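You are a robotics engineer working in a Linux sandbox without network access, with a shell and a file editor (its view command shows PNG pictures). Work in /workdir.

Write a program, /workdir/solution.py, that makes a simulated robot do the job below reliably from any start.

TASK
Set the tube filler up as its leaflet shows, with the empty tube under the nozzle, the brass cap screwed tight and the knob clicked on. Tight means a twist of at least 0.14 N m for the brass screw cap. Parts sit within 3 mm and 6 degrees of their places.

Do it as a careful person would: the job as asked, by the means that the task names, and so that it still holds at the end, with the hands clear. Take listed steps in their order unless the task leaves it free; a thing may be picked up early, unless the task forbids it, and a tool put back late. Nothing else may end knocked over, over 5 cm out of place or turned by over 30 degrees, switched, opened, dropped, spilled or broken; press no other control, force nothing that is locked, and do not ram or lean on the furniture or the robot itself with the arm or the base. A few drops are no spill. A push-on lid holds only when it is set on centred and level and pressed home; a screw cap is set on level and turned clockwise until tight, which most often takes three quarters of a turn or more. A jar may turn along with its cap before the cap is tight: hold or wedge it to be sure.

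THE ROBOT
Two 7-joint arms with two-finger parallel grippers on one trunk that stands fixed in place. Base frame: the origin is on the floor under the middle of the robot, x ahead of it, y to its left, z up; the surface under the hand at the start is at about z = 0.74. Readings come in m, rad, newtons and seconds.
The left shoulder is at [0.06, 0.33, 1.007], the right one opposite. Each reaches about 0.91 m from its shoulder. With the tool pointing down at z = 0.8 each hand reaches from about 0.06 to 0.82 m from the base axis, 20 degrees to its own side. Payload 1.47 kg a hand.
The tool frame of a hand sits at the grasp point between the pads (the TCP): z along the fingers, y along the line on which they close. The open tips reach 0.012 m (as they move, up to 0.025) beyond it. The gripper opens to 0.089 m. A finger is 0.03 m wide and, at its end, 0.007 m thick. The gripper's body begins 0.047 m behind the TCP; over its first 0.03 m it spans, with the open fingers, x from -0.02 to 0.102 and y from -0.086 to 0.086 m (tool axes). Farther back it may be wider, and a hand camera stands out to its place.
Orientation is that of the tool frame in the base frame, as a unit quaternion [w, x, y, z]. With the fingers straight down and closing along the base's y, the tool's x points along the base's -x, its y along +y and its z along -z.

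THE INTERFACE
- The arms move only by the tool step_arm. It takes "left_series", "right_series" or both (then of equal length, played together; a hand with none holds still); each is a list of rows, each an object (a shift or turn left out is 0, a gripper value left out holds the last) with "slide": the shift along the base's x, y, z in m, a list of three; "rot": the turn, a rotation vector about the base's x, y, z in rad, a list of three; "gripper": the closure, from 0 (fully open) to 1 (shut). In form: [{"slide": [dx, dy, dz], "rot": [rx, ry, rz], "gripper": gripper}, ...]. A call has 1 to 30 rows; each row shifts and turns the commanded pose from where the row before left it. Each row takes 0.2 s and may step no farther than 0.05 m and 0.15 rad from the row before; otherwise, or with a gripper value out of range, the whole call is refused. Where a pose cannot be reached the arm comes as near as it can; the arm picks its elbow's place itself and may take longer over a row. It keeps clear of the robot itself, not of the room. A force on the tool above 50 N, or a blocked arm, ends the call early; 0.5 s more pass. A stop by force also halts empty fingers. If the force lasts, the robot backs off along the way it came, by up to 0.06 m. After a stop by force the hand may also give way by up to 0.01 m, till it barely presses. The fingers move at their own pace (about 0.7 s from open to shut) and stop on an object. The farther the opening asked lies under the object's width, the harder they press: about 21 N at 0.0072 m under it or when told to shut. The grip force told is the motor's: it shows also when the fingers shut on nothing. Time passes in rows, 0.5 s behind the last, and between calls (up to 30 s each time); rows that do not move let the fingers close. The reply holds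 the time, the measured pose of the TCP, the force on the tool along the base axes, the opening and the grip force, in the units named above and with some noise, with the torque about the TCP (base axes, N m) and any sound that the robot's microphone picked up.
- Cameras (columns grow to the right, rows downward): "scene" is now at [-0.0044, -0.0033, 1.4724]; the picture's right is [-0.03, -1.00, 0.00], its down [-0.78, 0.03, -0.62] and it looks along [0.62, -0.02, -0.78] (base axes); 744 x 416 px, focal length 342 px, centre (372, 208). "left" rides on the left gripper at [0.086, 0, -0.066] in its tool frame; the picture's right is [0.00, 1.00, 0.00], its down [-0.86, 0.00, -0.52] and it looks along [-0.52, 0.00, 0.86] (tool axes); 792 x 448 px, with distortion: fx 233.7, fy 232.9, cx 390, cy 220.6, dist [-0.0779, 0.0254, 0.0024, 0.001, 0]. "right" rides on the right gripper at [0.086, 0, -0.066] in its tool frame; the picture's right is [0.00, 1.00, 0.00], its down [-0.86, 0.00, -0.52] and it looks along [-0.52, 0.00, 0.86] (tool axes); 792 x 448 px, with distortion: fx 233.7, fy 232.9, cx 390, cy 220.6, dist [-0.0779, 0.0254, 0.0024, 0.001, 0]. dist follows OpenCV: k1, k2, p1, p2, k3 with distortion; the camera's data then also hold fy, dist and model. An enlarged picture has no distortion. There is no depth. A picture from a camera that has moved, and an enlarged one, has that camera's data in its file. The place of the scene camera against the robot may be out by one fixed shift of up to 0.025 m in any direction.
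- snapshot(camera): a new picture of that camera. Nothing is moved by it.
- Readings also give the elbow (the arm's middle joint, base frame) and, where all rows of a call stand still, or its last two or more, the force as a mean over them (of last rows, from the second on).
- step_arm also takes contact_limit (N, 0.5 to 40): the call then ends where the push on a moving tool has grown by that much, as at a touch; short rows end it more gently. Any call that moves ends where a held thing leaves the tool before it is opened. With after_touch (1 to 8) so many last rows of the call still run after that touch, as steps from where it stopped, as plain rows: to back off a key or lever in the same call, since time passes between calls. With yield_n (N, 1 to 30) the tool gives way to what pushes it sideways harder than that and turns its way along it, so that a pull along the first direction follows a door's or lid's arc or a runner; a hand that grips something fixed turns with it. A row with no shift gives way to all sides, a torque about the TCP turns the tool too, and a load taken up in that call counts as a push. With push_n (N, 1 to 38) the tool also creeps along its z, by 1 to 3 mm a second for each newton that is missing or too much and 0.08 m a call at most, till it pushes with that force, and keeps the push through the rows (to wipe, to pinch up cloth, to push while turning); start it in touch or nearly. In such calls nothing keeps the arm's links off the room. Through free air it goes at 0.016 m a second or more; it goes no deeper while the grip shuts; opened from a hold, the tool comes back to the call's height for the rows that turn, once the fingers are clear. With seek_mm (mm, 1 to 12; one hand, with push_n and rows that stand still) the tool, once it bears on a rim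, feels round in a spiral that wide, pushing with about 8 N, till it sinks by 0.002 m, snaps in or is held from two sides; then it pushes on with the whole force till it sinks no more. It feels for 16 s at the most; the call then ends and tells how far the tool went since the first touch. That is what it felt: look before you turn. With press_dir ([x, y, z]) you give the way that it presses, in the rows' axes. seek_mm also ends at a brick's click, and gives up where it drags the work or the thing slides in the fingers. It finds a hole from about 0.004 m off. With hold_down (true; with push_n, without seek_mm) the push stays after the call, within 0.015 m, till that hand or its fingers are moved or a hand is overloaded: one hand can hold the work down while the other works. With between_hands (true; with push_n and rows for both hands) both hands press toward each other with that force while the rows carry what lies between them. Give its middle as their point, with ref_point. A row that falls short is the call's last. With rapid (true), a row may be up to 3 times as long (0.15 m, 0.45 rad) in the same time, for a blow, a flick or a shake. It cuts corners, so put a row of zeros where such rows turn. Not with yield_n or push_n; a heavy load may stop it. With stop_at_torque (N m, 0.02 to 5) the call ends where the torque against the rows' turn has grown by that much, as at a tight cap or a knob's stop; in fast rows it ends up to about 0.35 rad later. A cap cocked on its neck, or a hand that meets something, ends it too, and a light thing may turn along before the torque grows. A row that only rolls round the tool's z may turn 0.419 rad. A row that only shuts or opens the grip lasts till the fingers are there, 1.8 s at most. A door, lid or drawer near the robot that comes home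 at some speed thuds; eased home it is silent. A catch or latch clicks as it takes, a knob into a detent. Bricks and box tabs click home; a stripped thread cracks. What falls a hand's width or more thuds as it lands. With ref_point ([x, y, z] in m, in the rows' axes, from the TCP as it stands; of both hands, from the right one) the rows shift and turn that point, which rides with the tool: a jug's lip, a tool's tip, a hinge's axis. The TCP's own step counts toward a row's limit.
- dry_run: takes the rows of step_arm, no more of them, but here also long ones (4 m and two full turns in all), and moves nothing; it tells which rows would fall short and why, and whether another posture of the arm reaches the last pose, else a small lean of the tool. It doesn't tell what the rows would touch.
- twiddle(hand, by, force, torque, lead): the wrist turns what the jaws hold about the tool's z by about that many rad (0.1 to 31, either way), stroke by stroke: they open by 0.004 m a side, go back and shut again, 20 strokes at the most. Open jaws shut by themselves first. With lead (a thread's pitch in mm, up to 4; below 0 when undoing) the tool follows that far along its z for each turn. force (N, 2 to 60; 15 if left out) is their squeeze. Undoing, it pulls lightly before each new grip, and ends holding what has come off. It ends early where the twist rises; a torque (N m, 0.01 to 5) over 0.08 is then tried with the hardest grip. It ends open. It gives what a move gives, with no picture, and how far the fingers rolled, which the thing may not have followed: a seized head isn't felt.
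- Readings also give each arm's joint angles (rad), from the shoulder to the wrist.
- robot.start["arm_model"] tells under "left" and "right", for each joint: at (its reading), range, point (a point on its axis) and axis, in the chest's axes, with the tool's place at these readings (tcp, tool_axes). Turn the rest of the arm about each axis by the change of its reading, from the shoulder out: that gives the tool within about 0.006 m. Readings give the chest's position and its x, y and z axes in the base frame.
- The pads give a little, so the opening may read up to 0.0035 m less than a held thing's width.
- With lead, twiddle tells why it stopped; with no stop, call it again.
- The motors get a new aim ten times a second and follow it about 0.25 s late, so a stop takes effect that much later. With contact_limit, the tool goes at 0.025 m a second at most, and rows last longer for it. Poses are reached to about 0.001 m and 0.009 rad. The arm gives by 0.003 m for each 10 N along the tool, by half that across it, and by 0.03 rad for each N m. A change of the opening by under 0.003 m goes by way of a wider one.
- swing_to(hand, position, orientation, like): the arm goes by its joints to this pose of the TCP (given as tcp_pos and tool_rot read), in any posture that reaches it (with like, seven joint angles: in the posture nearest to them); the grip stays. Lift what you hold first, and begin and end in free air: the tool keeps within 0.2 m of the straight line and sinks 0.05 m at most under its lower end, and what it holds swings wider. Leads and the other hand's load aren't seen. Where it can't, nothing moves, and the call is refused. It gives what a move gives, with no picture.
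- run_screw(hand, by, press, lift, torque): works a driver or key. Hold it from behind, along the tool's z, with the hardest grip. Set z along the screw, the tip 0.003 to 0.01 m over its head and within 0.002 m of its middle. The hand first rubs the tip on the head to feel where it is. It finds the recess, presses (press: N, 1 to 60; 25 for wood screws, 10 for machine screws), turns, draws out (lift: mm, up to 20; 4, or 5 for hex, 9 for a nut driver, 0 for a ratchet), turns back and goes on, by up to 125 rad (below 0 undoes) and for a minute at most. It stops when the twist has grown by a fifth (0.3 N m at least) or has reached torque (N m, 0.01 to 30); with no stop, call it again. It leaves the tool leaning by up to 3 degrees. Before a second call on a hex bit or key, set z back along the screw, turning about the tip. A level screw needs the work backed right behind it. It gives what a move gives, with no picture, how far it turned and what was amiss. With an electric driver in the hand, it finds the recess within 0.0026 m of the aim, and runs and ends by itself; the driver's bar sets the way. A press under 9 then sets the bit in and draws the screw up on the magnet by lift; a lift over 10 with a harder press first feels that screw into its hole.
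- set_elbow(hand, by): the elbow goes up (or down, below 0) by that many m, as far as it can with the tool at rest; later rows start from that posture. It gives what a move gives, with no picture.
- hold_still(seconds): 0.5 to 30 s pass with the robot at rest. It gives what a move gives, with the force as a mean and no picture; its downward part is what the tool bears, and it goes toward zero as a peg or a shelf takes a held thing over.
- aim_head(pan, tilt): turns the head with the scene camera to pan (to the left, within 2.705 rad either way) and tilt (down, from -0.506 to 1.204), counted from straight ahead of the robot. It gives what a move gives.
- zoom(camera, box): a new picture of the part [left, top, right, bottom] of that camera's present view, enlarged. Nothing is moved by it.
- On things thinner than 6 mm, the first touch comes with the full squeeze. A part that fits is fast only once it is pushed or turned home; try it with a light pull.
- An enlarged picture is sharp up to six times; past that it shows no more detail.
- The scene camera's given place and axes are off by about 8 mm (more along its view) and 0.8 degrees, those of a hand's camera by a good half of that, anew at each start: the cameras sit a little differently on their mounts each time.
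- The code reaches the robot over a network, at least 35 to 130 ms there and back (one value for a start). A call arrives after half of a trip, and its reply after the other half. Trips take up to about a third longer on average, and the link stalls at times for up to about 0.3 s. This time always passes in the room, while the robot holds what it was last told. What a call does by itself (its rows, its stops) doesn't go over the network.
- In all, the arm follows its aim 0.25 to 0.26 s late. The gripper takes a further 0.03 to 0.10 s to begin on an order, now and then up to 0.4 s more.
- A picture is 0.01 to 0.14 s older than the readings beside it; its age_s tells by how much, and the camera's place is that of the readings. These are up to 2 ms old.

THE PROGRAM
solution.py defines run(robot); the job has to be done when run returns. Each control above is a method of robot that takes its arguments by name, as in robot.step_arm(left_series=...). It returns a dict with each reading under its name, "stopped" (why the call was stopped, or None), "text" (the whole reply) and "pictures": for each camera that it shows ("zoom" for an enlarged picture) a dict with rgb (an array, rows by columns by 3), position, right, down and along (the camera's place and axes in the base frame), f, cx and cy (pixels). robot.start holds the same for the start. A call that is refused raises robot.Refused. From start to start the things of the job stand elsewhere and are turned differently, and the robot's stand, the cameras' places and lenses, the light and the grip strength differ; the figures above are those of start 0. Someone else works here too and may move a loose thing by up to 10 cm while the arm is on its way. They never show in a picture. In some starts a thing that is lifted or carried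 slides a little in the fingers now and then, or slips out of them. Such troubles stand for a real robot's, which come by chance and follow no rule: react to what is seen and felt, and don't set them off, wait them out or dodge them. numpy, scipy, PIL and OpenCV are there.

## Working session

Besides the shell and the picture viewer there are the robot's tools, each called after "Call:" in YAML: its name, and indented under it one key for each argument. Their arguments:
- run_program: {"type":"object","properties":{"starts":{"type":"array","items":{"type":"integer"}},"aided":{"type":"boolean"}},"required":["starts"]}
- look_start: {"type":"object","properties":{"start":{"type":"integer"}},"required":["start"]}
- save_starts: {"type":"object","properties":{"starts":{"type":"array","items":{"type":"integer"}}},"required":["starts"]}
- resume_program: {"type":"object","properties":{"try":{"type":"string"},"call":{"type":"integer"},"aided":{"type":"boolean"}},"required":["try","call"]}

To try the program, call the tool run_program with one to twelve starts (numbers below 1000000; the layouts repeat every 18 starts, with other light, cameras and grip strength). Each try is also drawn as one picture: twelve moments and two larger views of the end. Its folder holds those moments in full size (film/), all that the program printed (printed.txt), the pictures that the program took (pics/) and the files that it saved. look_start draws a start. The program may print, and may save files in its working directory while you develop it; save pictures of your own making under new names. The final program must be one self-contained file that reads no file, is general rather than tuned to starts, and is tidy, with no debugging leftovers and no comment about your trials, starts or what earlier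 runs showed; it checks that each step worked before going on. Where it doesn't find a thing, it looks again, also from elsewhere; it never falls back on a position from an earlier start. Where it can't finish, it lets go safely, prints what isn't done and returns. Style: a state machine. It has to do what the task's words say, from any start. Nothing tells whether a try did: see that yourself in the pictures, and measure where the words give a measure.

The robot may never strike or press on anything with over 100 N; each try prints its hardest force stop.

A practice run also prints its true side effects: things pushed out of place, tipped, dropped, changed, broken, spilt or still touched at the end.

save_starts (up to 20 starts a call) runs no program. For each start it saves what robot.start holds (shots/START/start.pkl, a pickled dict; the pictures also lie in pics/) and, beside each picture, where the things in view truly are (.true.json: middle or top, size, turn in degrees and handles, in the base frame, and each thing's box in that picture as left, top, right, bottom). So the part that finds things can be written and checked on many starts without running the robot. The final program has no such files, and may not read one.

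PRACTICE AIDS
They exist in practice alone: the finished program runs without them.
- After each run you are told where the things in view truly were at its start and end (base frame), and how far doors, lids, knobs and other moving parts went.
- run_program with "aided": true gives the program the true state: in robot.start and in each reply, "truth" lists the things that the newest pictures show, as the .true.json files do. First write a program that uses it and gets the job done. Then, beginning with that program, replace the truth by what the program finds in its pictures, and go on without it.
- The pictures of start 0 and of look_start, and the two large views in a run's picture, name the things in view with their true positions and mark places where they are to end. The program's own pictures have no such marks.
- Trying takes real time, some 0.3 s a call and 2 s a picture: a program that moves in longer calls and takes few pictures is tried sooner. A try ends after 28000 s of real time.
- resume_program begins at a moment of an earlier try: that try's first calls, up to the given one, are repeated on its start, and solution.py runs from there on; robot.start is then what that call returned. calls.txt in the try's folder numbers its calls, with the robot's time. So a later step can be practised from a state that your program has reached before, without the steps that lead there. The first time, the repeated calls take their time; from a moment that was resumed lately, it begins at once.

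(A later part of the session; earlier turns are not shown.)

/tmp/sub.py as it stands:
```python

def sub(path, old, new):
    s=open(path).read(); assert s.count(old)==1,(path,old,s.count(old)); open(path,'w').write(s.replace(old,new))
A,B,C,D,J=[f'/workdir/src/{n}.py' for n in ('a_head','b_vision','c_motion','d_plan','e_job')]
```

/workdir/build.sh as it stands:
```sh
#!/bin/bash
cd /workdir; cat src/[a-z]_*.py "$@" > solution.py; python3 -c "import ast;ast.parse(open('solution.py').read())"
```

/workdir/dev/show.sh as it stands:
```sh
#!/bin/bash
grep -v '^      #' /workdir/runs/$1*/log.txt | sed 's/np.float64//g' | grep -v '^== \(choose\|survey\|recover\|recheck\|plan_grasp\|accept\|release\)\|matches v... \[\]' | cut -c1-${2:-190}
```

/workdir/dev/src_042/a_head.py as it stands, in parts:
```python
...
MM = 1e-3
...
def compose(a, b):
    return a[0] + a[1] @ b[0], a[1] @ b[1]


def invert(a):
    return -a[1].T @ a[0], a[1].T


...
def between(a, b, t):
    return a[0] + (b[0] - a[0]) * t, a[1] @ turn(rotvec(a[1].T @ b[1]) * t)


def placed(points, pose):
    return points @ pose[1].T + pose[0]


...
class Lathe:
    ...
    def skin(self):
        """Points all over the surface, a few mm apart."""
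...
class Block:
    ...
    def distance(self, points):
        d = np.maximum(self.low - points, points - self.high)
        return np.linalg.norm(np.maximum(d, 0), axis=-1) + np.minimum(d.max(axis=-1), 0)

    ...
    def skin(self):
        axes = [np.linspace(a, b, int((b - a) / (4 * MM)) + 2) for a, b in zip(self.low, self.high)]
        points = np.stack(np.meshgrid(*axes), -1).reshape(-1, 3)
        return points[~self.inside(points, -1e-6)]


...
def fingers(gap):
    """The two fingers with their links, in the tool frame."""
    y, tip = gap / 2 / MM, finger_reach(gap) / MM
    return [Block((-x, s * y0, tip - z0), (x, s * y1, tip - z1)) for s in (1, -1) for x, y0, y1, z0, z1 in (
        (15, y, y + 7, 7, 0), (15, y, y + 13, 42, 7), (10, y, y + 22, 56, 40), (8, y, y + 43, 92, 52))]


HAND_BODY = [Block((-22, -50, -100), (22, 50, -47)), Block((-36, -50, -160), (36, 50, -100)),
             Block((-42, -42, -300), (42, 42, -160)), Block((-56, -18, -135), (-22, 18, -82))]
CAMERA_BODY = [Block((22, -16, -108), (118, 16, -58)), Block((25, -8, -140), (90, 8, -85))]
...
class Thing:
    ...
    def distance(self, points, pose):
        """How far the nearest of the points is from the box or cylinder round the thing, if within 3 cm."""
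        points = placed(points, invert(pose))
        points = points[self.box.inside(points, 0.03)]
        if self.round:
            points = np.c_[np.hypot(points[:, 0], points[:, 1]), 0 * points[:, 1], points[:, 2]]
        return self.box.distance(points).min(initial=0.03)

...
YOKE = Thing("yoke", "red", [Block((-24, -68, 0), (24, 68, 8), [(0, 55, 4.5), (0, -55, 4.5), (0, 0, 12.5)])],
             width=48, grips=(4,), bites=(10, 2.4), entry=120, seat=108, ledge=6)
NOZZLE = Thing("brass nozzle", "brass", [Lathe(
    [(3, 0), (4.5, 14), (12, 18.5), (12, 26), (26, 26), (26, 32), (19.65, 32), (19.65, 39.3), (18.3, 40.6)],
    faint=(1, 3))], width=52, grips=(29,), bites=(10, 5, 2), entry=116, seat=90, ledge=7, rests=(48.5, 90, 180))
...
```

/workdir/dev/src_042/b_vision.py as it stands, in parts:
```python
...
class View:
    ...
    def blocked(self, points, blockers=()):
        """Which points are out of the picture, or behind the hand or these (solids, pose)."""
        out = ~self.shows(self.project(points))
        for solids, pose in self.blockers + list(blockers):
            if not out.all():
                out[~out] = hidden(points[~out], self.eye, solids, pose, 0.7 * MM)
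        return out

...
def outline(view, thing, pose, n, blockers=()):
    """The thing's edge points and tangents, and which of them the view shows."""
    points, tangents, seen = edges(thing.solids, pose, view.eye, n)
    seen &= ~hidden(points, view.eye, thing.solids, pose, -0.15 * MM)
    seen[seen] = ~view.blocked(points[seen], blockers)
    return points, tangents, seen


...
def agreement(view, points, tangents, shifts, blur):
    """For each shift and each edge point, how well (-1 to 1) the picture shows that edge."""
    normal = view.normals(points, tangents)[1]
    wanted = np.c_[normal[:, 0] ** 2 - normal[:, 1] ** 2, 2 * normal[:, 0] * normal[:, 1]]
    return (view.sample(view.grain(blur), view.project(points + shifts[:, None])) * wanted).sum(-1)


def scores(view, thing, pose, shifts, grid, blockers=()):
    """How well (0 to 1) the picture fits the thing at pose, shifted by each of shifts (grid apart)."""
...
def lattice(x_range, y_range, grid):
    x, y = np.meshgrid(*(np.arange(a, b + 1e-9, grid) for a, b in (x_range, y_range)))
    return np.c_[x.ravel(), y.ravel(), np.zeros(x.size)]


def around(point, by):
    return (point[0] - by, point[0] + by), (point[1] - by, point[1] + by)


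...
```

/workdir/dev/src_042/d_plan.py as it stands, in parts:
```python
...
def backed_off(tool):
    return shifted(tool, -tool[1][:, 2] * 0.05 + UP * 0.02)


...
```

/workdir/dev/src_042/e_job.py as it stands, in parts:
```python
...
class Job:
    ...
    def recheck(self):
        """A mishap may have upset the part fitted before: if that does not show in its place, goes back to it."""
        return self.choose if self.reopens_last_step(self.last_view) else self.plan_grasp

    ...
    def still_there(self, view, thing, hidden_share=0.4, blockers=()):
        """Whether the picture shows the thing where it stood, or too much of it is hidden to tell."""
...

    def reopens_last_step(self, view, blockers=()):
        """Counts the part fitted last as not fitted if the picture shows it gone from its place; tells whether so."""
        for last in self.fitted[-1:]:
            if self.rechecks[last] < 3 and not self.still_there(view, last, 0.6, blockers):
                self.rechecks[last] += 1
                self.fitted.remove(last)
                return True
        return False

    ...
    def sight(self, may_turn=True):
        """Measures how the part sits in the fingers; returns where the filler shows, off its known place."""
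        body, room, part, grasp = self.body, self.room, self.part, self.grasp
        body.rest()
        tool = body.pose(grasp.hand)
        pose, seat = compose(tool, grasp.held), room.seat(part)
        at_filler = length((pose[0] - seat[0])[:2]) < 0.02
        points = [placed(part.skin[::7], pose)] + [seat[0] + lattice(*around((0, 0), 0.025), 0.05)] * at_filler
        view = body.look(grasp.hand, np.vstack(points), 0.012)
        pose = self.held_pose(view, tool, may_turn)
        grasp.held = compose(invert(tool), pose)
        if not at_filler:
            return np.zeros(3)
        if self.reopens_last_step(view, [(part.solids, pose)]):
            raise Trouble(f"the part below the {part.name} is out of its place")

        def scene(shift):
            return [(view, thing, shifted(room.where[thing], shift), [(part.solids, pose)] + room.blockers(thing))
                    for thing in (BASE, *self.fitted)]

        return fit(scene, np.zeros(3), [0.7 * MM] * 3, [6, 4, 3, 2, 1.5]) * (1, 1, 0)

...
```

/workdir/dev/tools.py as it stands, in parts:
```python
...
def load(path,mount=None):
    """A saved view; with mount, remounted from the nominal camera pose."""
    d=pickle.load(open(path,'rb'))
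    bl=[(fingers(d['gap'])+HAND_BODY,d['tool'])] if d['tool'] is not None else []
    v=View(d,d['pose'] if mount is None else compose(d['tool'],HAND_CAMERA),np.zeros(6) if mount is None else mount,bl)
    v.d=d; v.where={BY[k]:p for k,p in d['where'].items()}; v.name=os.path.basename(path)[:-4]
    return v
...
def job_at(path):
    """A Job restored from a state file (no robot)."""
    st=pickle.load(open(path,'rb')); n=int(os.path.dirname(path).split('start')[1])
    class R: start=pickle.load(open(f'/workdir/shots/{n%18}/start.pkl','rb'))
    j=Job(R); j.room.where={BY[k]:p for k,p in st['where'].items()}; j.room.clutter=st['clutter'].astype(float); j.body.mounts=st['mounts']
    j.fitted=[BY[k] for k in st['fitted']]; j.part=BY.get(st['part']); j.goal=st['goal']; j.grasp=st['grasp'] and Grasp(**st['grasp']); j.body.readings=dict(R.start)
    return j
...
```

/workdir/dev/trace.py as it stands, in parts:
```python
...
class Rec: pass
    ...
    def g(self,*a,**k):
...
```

View /tmp/m.png

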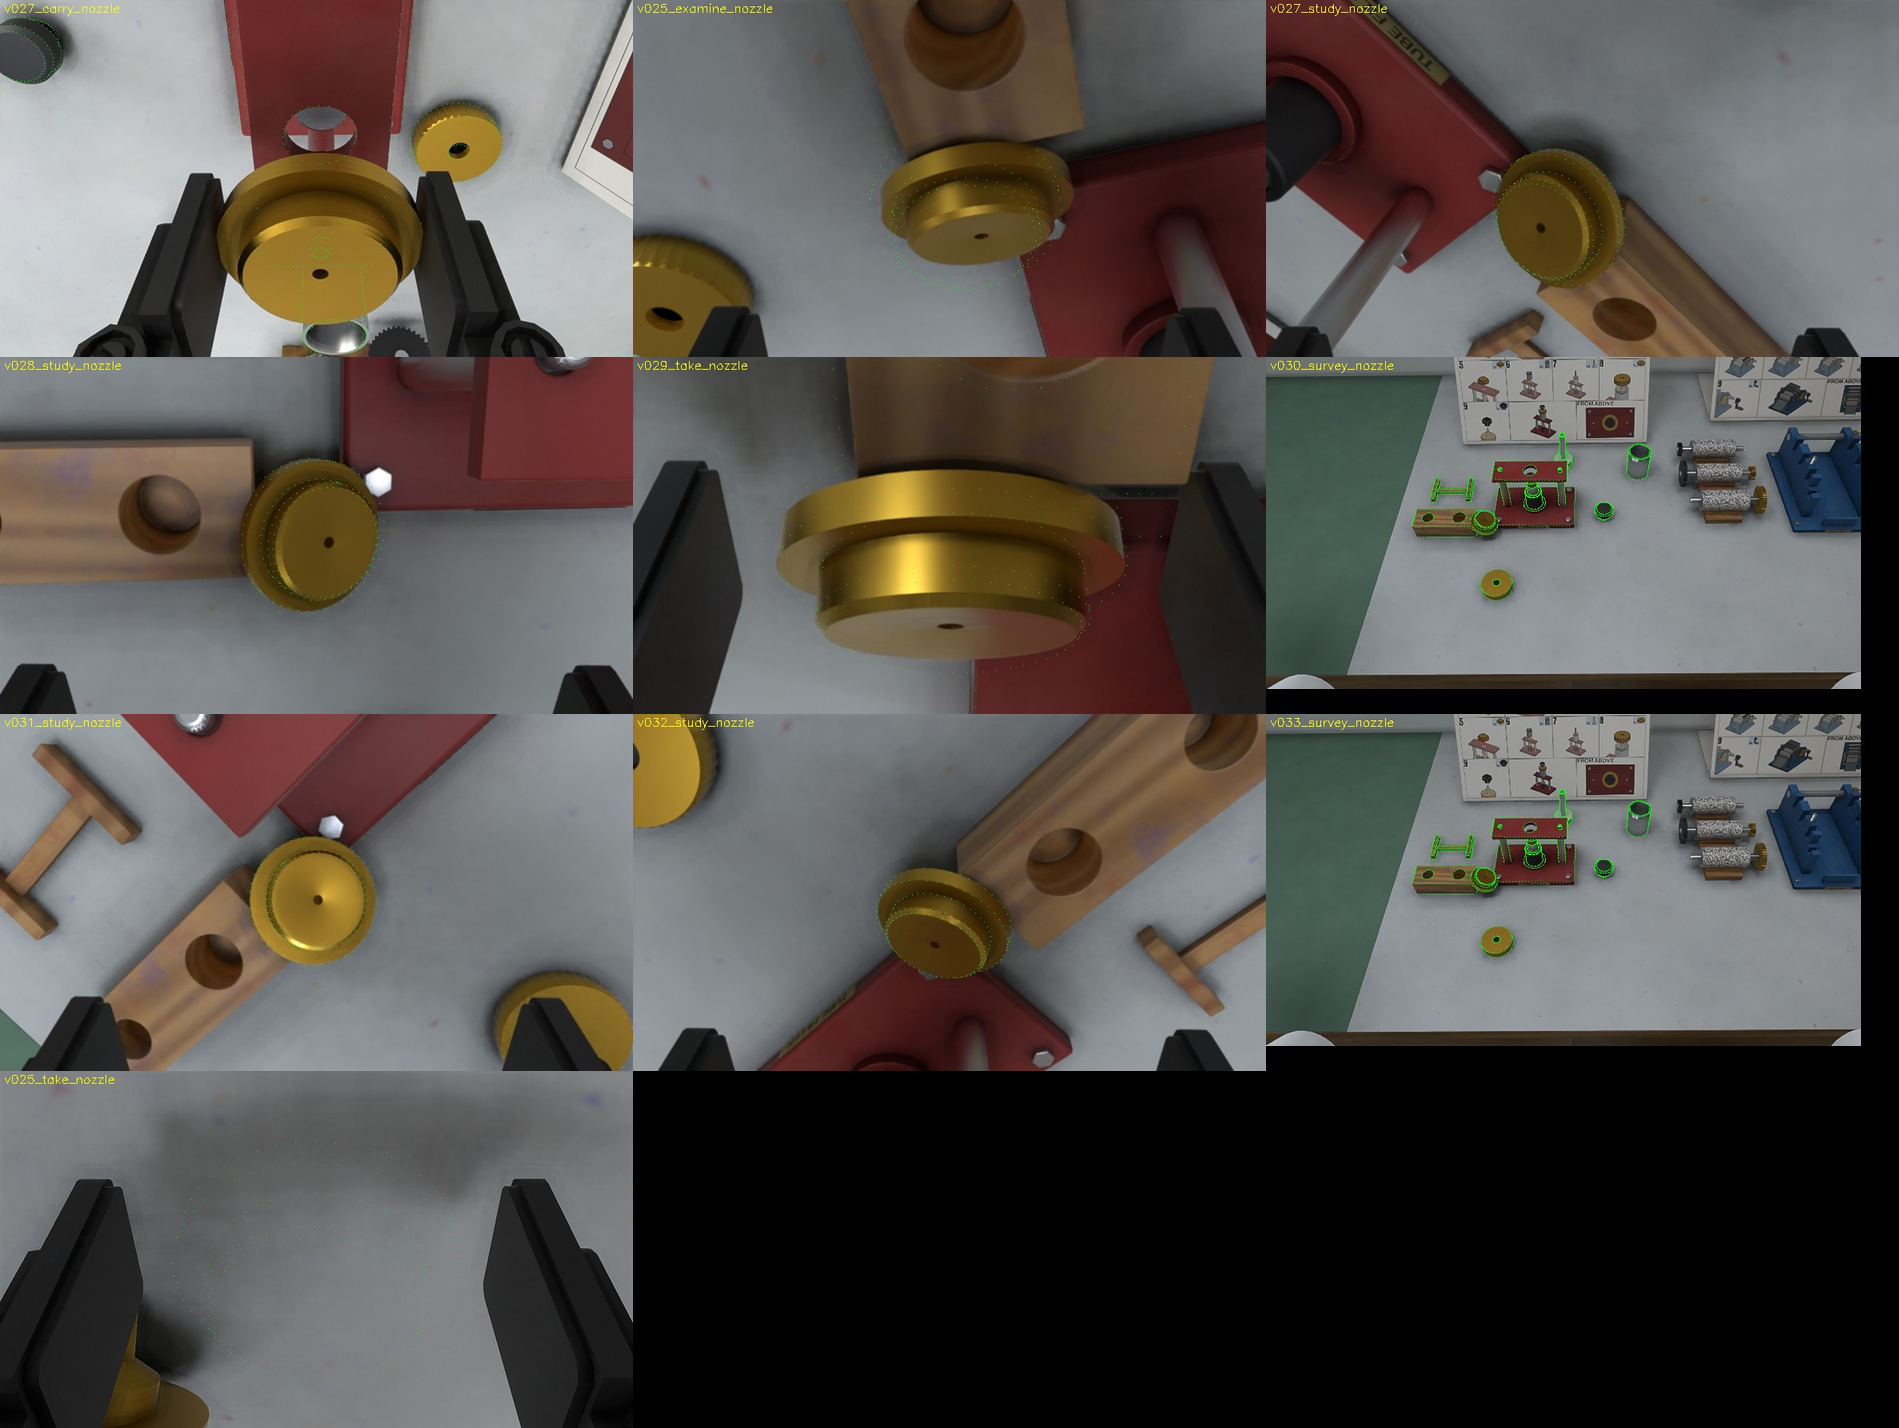

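```bash
cd /workdir; export PYTHONPATH=$PYTHONPATH:/workdir; cat > dev/last_test.py <<'EOF'
from dev.tools import *
from collections import defaultdict
out=defaultdict(list)
for run in sorted(glob.glob('runs/01[5-9]*')+glob.glob('runs/02*')+glob.glob('runs/030*')+glob.glob('runs/04[02]*')):
    for f in sorted(glob.glob(run+'/v*_carry_*.pkl')+glob.glob(run+'/v*_insert_*.pkl')+glob.glob(run+'/v*_press_on_*.pkl')):
        try: v=load(f); items=[(BY[n],p) for n,p in v.d['items']]
        except Exception as e: continue
        if '042_start79/v027' in f:
            st=pickle.load(open(run+'/state_0141_carry.pkl','rb')); items=[(NOZZLE,compose(v.d['tool'],st['grasp']['held'])),None,(YOKE,v.where[YOKE])]
        if len(items)<3: continue
        part,pose=items[0]; last,lp=items[-1]; lp=v.where.get(last,lp)
        bl=[(part.solids,pose)]+[(t.solids,p) for t,p in v.where.items() if t is not last]
        hid=v.blocked(placed(last.skin[::15],lp),bl).mean()
        if hid>0.7: continue
        s=scores(v,last,lp,lattice(*around((0,0),9*MM),MM),MM,bl).max()
        pts,tg,seen=outline(v,last,lp,32,bl)
        e=agreement(v,pts[seen],tg[seen],lattice(*around((0,0),2*MM),MM),1.0).mean(1).max() if seen.any() else np.nan
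        out[last.name].append((round(float(s),2),round(float(hid),2),round(float(e),2),int(seen.sum()),f[5:-4]))
for k,l in out.items():
    l.sort(key=lambda r:r[1]); print(k,len(l),'median',np.median([r[:4] for r in l],axis=0))
    for r in l:
        if r[0]<.4 and not('socket' in k and r[1]<.45): print('   ',r)
EOF
python3 dev/last_test.py
```

```text
tube socket 132 median [ 0.515  0.35   0.705 93.   ]
    (0.14, 0.45, 0.02, 46, '025_start33/v072_insert_tube')
    (0.19, 0.45, 0.12, 45, '025_start33/v073_insert_tube')
    (0.17, 0.45, 0.15, 46, '025_start33/v074_insert_tube')
    (0.09, 0.45, 0.11, 46, '025_start33/v076_insert_tube')
    (0.19, 0.45, 0.05, 95, '025_start33/v106_carry_tube')
    (0.27, 0.45, 0.2, 94, '030_start58/v107_carry_tube')
    (0.1, 0.55, -0.05, 77, '025_start33/v082_carry_tube')
    (0.35, 0.55, 0.41, 82, '040_start67/v041_carry_tube')
    (0.21, 0.58, 0.18, 75, '030_start58/v090_insert_tube')
    (0.24, 0.61, 0.29, 46, '030_start58/v132_insert_tube')
    (0.34, 0.65, 0.3, 42, '025_start33/v114_insert_tube')
    (0.36, 0.68, 0.36, 43, '025_start33/v098_insert_tube')
    (0.37, 0.68, 0.31, 41, '025_start33/v122_insert_tube')
    (0.34, 0.68, 0.27, 41, '025_start33/v123_insert_tube')
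    (0.35, 0.68, 0.38, 54, '030_start58/v094_carry_tube')
yoke 63 median [ 0.25  0.62  0.69 27.  ]
    (0.23, 0.6, 0.65, 27, '042_start79/v027_carry_nozzle')
    (0.24, 0.61, 0.66, 27, '029_start55/v026_carry_nozzle')
    (0.24, 0.61, 0.64, 27, '029_start56/v027_carry_nozzle')
    (0.29, 0.61, 0.75, 28, '042_start72/v027_carry_nozzle')
    (0.26, 0.61, 0.72, 27, '042_start76/v027_carry_nozzle')
    (0.27, 0.62, 0.76, 26, '016_start16/v026_carry_nozzle')
    (0.18, 0.62, 0.46, 26, '016_start17/v026_carry_nozzle')
    (0.25, 0.62, 0.69, 25, '019_start19/v026_carry_nozzle')
    (0.27, 0.62, 0.71, 26, '029_start47/v027_carry_nozzle')
    (0.24, 0.62, 0.66, 27, '029_start48/v030_carry_nozzle')
    (0.25, 0.62, 0.69, 25, '042_start69/v026_carry_nozzle')
    (0.19, 0.62, 0.52, 27, '042_start77/v026_carry_nozzle')
    (0.15, 0.62, 0.44, 27, '042_start80/v026_carry_nozzle')
    (0.23, 0.64, 0.65, 26, '015_start12/v031_carry_nozzle')
    (0.16, 0.64, 0.61, 20, '015_start12/v032_insert_nozzle')
    (0.25, 0.64, 0.75, 25, '015_start7/v026_carry_nozzle')
    (0.23, 0.64, 0.61, 26, '016_start13/v028_carry_nozzle')
    (0.31, 0.64, 0.8, 26, '016_start14/v026_carry_nozzle')
    (0.24, 0.64, 0.68, 26, '016_start15/v040_carry_nozzle')
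    (0.23, 0.64, 0.72, 23, '019_start13/v026_carry_nozzle')
    (0.26, 0.64, 0.7, 27, '019_start18/v026_carry_nozzle')
    (0.19, 0.64, 0.64, 23, '019_start20/v026_carry_nozzle')
    (0.22, 0.64, 0.69, 23, '019_start22/v027_carry_nozzle')
    (0.15, 0.64, 0.45, 23, '019_start23/v026_carry_nozzle')
    (0.18, 0.64, 0.56, 23, '019_start24/v031_carry_nozzle')
    (0.22, 0.64, 0.69, 24, '019_start25/v026_carry_nozzle')
    (0.19, 0.64, 0.55, 24, '019_start26/v026_carry_nozzle')
    (0.21, 0.64, 0.6, 26, '027_start41/v054_carry_nozzle')
    (0.19, 0.64, 0.53, 25, '027_start44/v047_carry_nozzle')
    (0.2, 0.64, 0.62, 24, '027_start45/v046_carry_nozzle')
    (0.37, 0.64, 0.81, 32, '029_start48/v031_insert_nozzle')
    (0.2, 0.64, 0.6, 25, '029_start52/v026_carry_nozzle')
    (0.18, 0.64, 0.5, 25, '029_start53/v029_carry_nozzle')
    (0.21, 0.64, 0.61, 25, '029_start54/v026_carry_nozzle')
    (0.27, 0.64, 0.77, 26, '042_start70/v026_carry_nozzle')
    (0.19, 0.64, 0.53, 25, '042_start71/v026_carry_nozzle')
    (0.21, 0.64, 0.66, 24, '042_start73/v027_carry_nozzle')
    (0.19, 0.64, 0.59, 23, '042_start78/v026_carry_nozzle')
    (0.21, 0.65, 0.65, 23, '029_start51/v053_carry_nozzle')
    (0.15, 0.66, 0.51, 23, '016_start8/v031_carry_nozzle')
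    (0.39, 0.68, 0.85, 32, '019_start13/v027_insert_nozzle')
steel barrel 66 median [ 0.61  0.5   0.77 72.  ]
brass screw cap 62 median [ 0.67  0.41  0.68 49.  ]
brass nozzle 6 median [ 0.615  0.47   0.655 94.5  ]
```

```bash
cd /workdir; cat > /tmp/e.py <<'EOF'
exec(open('/tmp/sub.py').read())
sub(J,"self.reopens_last_step(self.last_view)","self.reopens_last_step(self.last_view, 0.6)")
sub(J,"def reopens_last_step(self, view, blockers=()):","def reopens_last_step(self, view, hidden_share, blockers=()):")
sub(J,"self.still_there(view, last, 0.6, blockers)","self.still_there(view, last, hidden_share, blockers)")
sub(J,"self.reopens_last_step(view, [(part.solids, pose)])","self.reopens_last_step(view, 0.5, [(part.solids, pose)])")
EOF
python3 /tmp/e.py; grep -n "#179" runs/042_start75/log.txt | head -1; grep -c "force on the tool changed" runs/042_*/log.txt; grep -n "179" runs/042_start75/calls.txt | head -3 | cut -c1-300; ls runs/042_start75 | grep -v "^v0\|^state"; tail -3 runs/042_start75/log.txt; dev/show.sh 042_start75 200 | grep -A8 "examine piston"
```

```text
180:      #179 400.8 step_arm l n10 {'contact_limit': 4} [530.4 191.8 809.6] F [-0.2, 0.1, 0.4] gap 0.0703 0.0 q [ 1.2  2.1 -0.9  0.9 -0.7] ['stopped in row 3 (left hand): the force on the tool changed by as much as was asked; the c']
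runs/042_start69/log.txt:8
runs/042_start70/log.txt:10
runs/042_start71/log.txt:9
runs/042_start72/log.txt:9
runs/042_start73/log.txt:14
runs/042_start74/log.txt:8
runs/042_start75/log.txt:12
runs/042_start76/log.txt:16
runs/042_start77/log.txt:8
runs/042_start78/log.txt:10
runs/042_start79/log.txt:12
runs/042_start80/log.txt:12
79:79 179.2 s step_arm
179:179 400.8 s step_arm
calls.txt
film
film.png
log.txt
pics
printed.txt
solution.py
== choose palm knob #367 t=831.6 cpu=109
== finish None #367 t=831.6 cpu=109
END 831.6 109.403422044 {'brass screw cap': '[583.88 100.02 914.04] tilt 0.0 az -1'} {'setbacks': 2}
== examine piston #251 t=536.9 cpu=97
   confirm v045 0.66 [717.94  46.84 740.  ] tilt 0.0 az 0 believed [714.72  46.7  740.  ] tilt 0.0 az 0
== take piston #256 t=552.0 cpu=102
   reached piston left kind () lean 0.15 yaw 1.83 merit 11.5 [717.87  46.42 740.13] tilt 0.0 az 0 0.74 held [-10.46  -0.    81.28]
== carry piston #264 t=565.4 cpu=102
   sight v047 0.64 held [-10.62   0.06  84.06] slid [-0.69 -0.28  2.36] pose [584.85 101.02 937.6 ] tilt 0.4 az -0 stack [ 0.92 -0.23 -0.  ]
== insert piston #269 t=571.5 cpu=103
   lower True height 1.4 [0.13 0.47]
   placed v048 True 0.57 [0.85 0.68 0.19] tilt 0.3
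```

View /workdir/runs/042_start75/film.png

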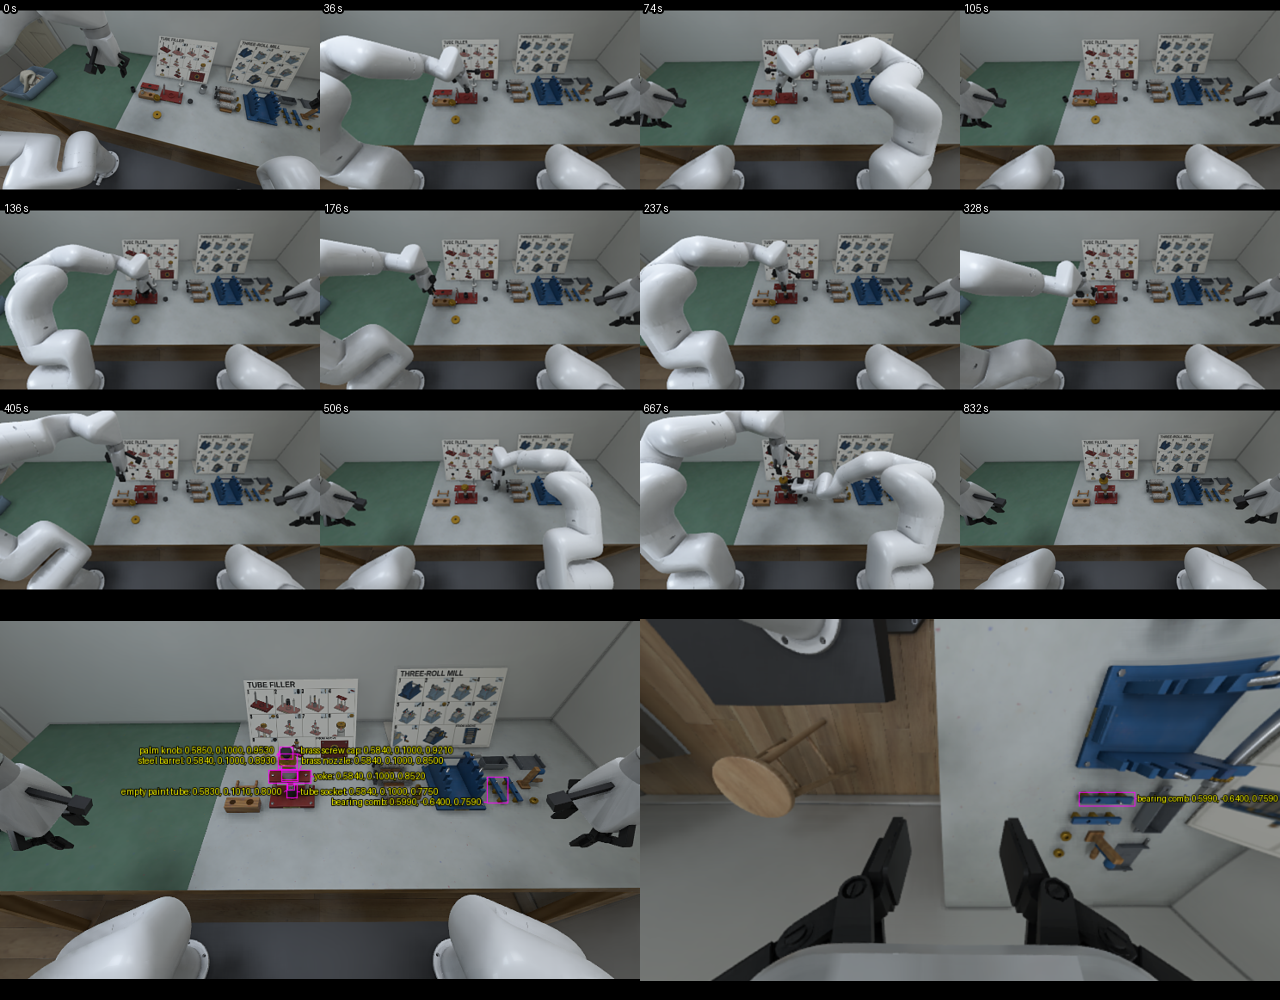

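```bash
cd /workdir; export PYTHONPATH=$PYTHONPATH:/workdir; cat > /tmp/t.py <<'EOF'
from dev.tools import *
for call in ('0147','0172','0194'):
    j=job_at(f'runs/042_start75/state_{call}_take.pkl'); g=j.grasp; r=j.room
    print(call,g.hand,g.kind,g.tool[0]*1000,'x axis',g.tool[1][:,0],'z',g.tool[1][:,2],g.opening)
    for t in (0,.2,.33,.4):
        tool=between(g.tool,backed_off(g.tool),t)
        res=[]
        for th,p in r.where.items():
            P=placed(placed(th.skin,p),invert(tool))
            d=[(b.distance(P).min(),i) for i,b in enumerate(fingers(g.opening)+HAND_BODY+CAMERA_BODY)]
            if min(d)[0]<.02: res.append((th.name,round(min(d)[0]*1000,1),min(d)[1]))
        print('  ',round(tool[0][2]*1000),res)
EOF
python3 /tmp/t.py; grep -n -A12 "take brass nozzle #194" runs/042_start75/log.txt | cut -c1-200
```

```text
0147 left ('left', np.float64(-0.31), np.float64(0.029), np.float64(0.01), 0, 0) [529.598 192.349 780.415] x axis [ 0.003  1.    -0.   ] z [ 0. -0. -1.] 0.07
   780 [('base', np.float64(9.0), 8), ('rack', np.float64(6.7), 0), ('yoke', np.float64(2.0), 8), ('brass nozzle', np.float64(9.0), 1)]
   794 [('base', np.float64(9.0), 8), ('rack', np.float64(6.9), 0), ('yoke', np.float64(2.0), 8), ('brass nozzle', np.float64(10.0), 0)]
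   804 [('base', np.float64(9.3), 8), ('rack', np.float64(13.0), 0), ('yoke', np.float64(2.0), 8), ('brass nozzle', np.float64(15.5), 4)]
   808 [('base', np.float64(11.6), 8), ('rack', np.float64(17.3), 0), ('yoke', np.float64(2.0), 8), ('brass nozzle', np.float64(19.1), 0)]
0172 left ('left', np.float64(0.45), np.float64(0.029), np.float64(0.01), 0, 0) [529.128 192.246 781.03 ] x axis [ 0.01 -1.   -0.  ] z [ 0.  0. -1.] 0.07
   781 [('base', np.float64(9.5), 8), ('rack', np.float64(5.9), 4), ('yoke', np.float64(2.3), 8), ('brass nozzle', np.float64(9.0), 4)]
   795 [('base', np.float64(9.5), 8), ('rack', np.float64(6.5), 4), ('yoke', np.float64(2.3), 8), ('brass nozzle', np.float64(9.9), 4)]
   804 [('base', np.float64(10.0), 8), ('rack', np.float64(13.1), 4), ('yoke', np.float64(2.3), 8), ('brass nozzle', np.float64(14.8), 4)]
   809 [('base', np.float64(12.5), 8), ('rack', np.float64(17.6), 4), ('yoke', np.float64(2.3), 8), ('brass nozzle', np.float64(18.3), 0)]
0194 left ('left', np.float64(-0.45), np.float64(0.029), np.float64(0.01), 0, 0) [529.462 192.327 780.299] x axis [ 0.006  1.    -0.   ] z [-0. -0. -1.] 0.07
   780 [('base', np.float64(8.8), 8), ('rack', np.float64(6.6), 0), ('yoke', np.float64(1.9), 8), ('brass nozzle', np.float64(9.0), 1)]
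   794 [('base', np.float64(8.8), 8), ('rack', np.float64(6.9), 0), ('yoke', np.float64(1.9), 8), ('brass nozzle', np.float64(9.9), 0)]
   803 [('base', np.float64(9.2), 8), ('rack', np.float64(12.9), 0), ('yoke', np.float64(1.9), 8), ('brass nozzle', np.float64(14.8), 0)]
   808 [('base', np.float64(11.5), 8), ('rack', np.float64(17.2), 0), ('yoke', np.float64(1.9), 8), ('brass nozzle', np.float64(18.3), 4)]
199:== take brass nozzle #194 t=431.2 cpu=94
200-      #195 442.1 step_arm l n1  [516.  201.1 873.8] F [-0.4, 0.0, -0.4] gap 0.0702 0.0 q [0.6 2.5 0.  0.4 0.3] 
201-      #196 443.1 step_arm l n2  [516.1 201.3 902.9] F [0.0, -0.2, 0.8] gap 0.0702 0.0 q [0.6 2.4 0.1 0.5 0.2] 
202-      #197 447.1 step_arm l n17  [528.9 192.1 904.2] F [0.0, -0.6, -0.1] gap 0.0702 0.0 q [ 0.6  2.1 -0.1  0.9  1.9] 
203-      #198 448.1 step_arm l n2  [529.9 191.7 848.2] F [-0.5, -0.3, -0.3] gap 0.0702 0.0 q [ 0.6  2.1 -0.2  0.8  2. ] 
204-      #199 448.9 step_arm l n1  [529.6 192.5 851.7] F [-0.5, -0.2, -0.3] gap 0.0702 0.0 q [ 0.6  2.1 -0.2  0.8  2. ] 
205-      #200 452.1 step_arm l n13 {'contact_limit': 4} [530.4 193.4 809.6] F [-0.1, 0.7, -0.8] gap 0.0702 0.1 q [ 0.6  2.1 -0.3  0.7  2. ] 
206-      #201 454.6 step_arm l n10 {'contact_limit': 4} [528.9 192.8 780.3] F [0.2, 1.2, -0.1] gap 0.0702 0.0 q [ 0.5  2.2 -0.4  0.6  2.1] 
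207-      #204 456.7 step_arm l n1 {'contact_limit': 4} [529.  192.4 780.5] F [-0.9, 0.3, -0.6] gap 0.0702 0.0 q [ 0.5  2.2 -0.4  0.7  2.1] 
208-   reached brass nozzle left kind ('left', np.float64(-0.45), np.float64(0.029), np.float64(0.01), 0, 0) lean 0.00 yaw -1.57 merit 13.5 [529.21 205.35 742.48] tilt 25.7 az -90 0.58 held [12.6   0.
209-      #205 457.7 step_arm l n1  [529.1 192.5 780.5] F [0.7, 0.2, 0.2] gap 0.0513 22.4 q [ 0.5  2.2 -0.4  0.7  2.1] 
210-      #207 462.0 step_arm l n13 {'contact_limit': 15} [529.  193.1 820.1] F [0.1, 0.1, -2.2] gap 0.0513 22.9 q [ 0.6  2.1 -0.3  0.7  2.1] 
211-== carry brass nozzle #207 t=462.0 cpu=94
```

```bash
cd /workdir; rm -rf dev/src_043; cp -r src dev/src_043; ./build.sh dev/trace.py
```

```text
(no output)
```

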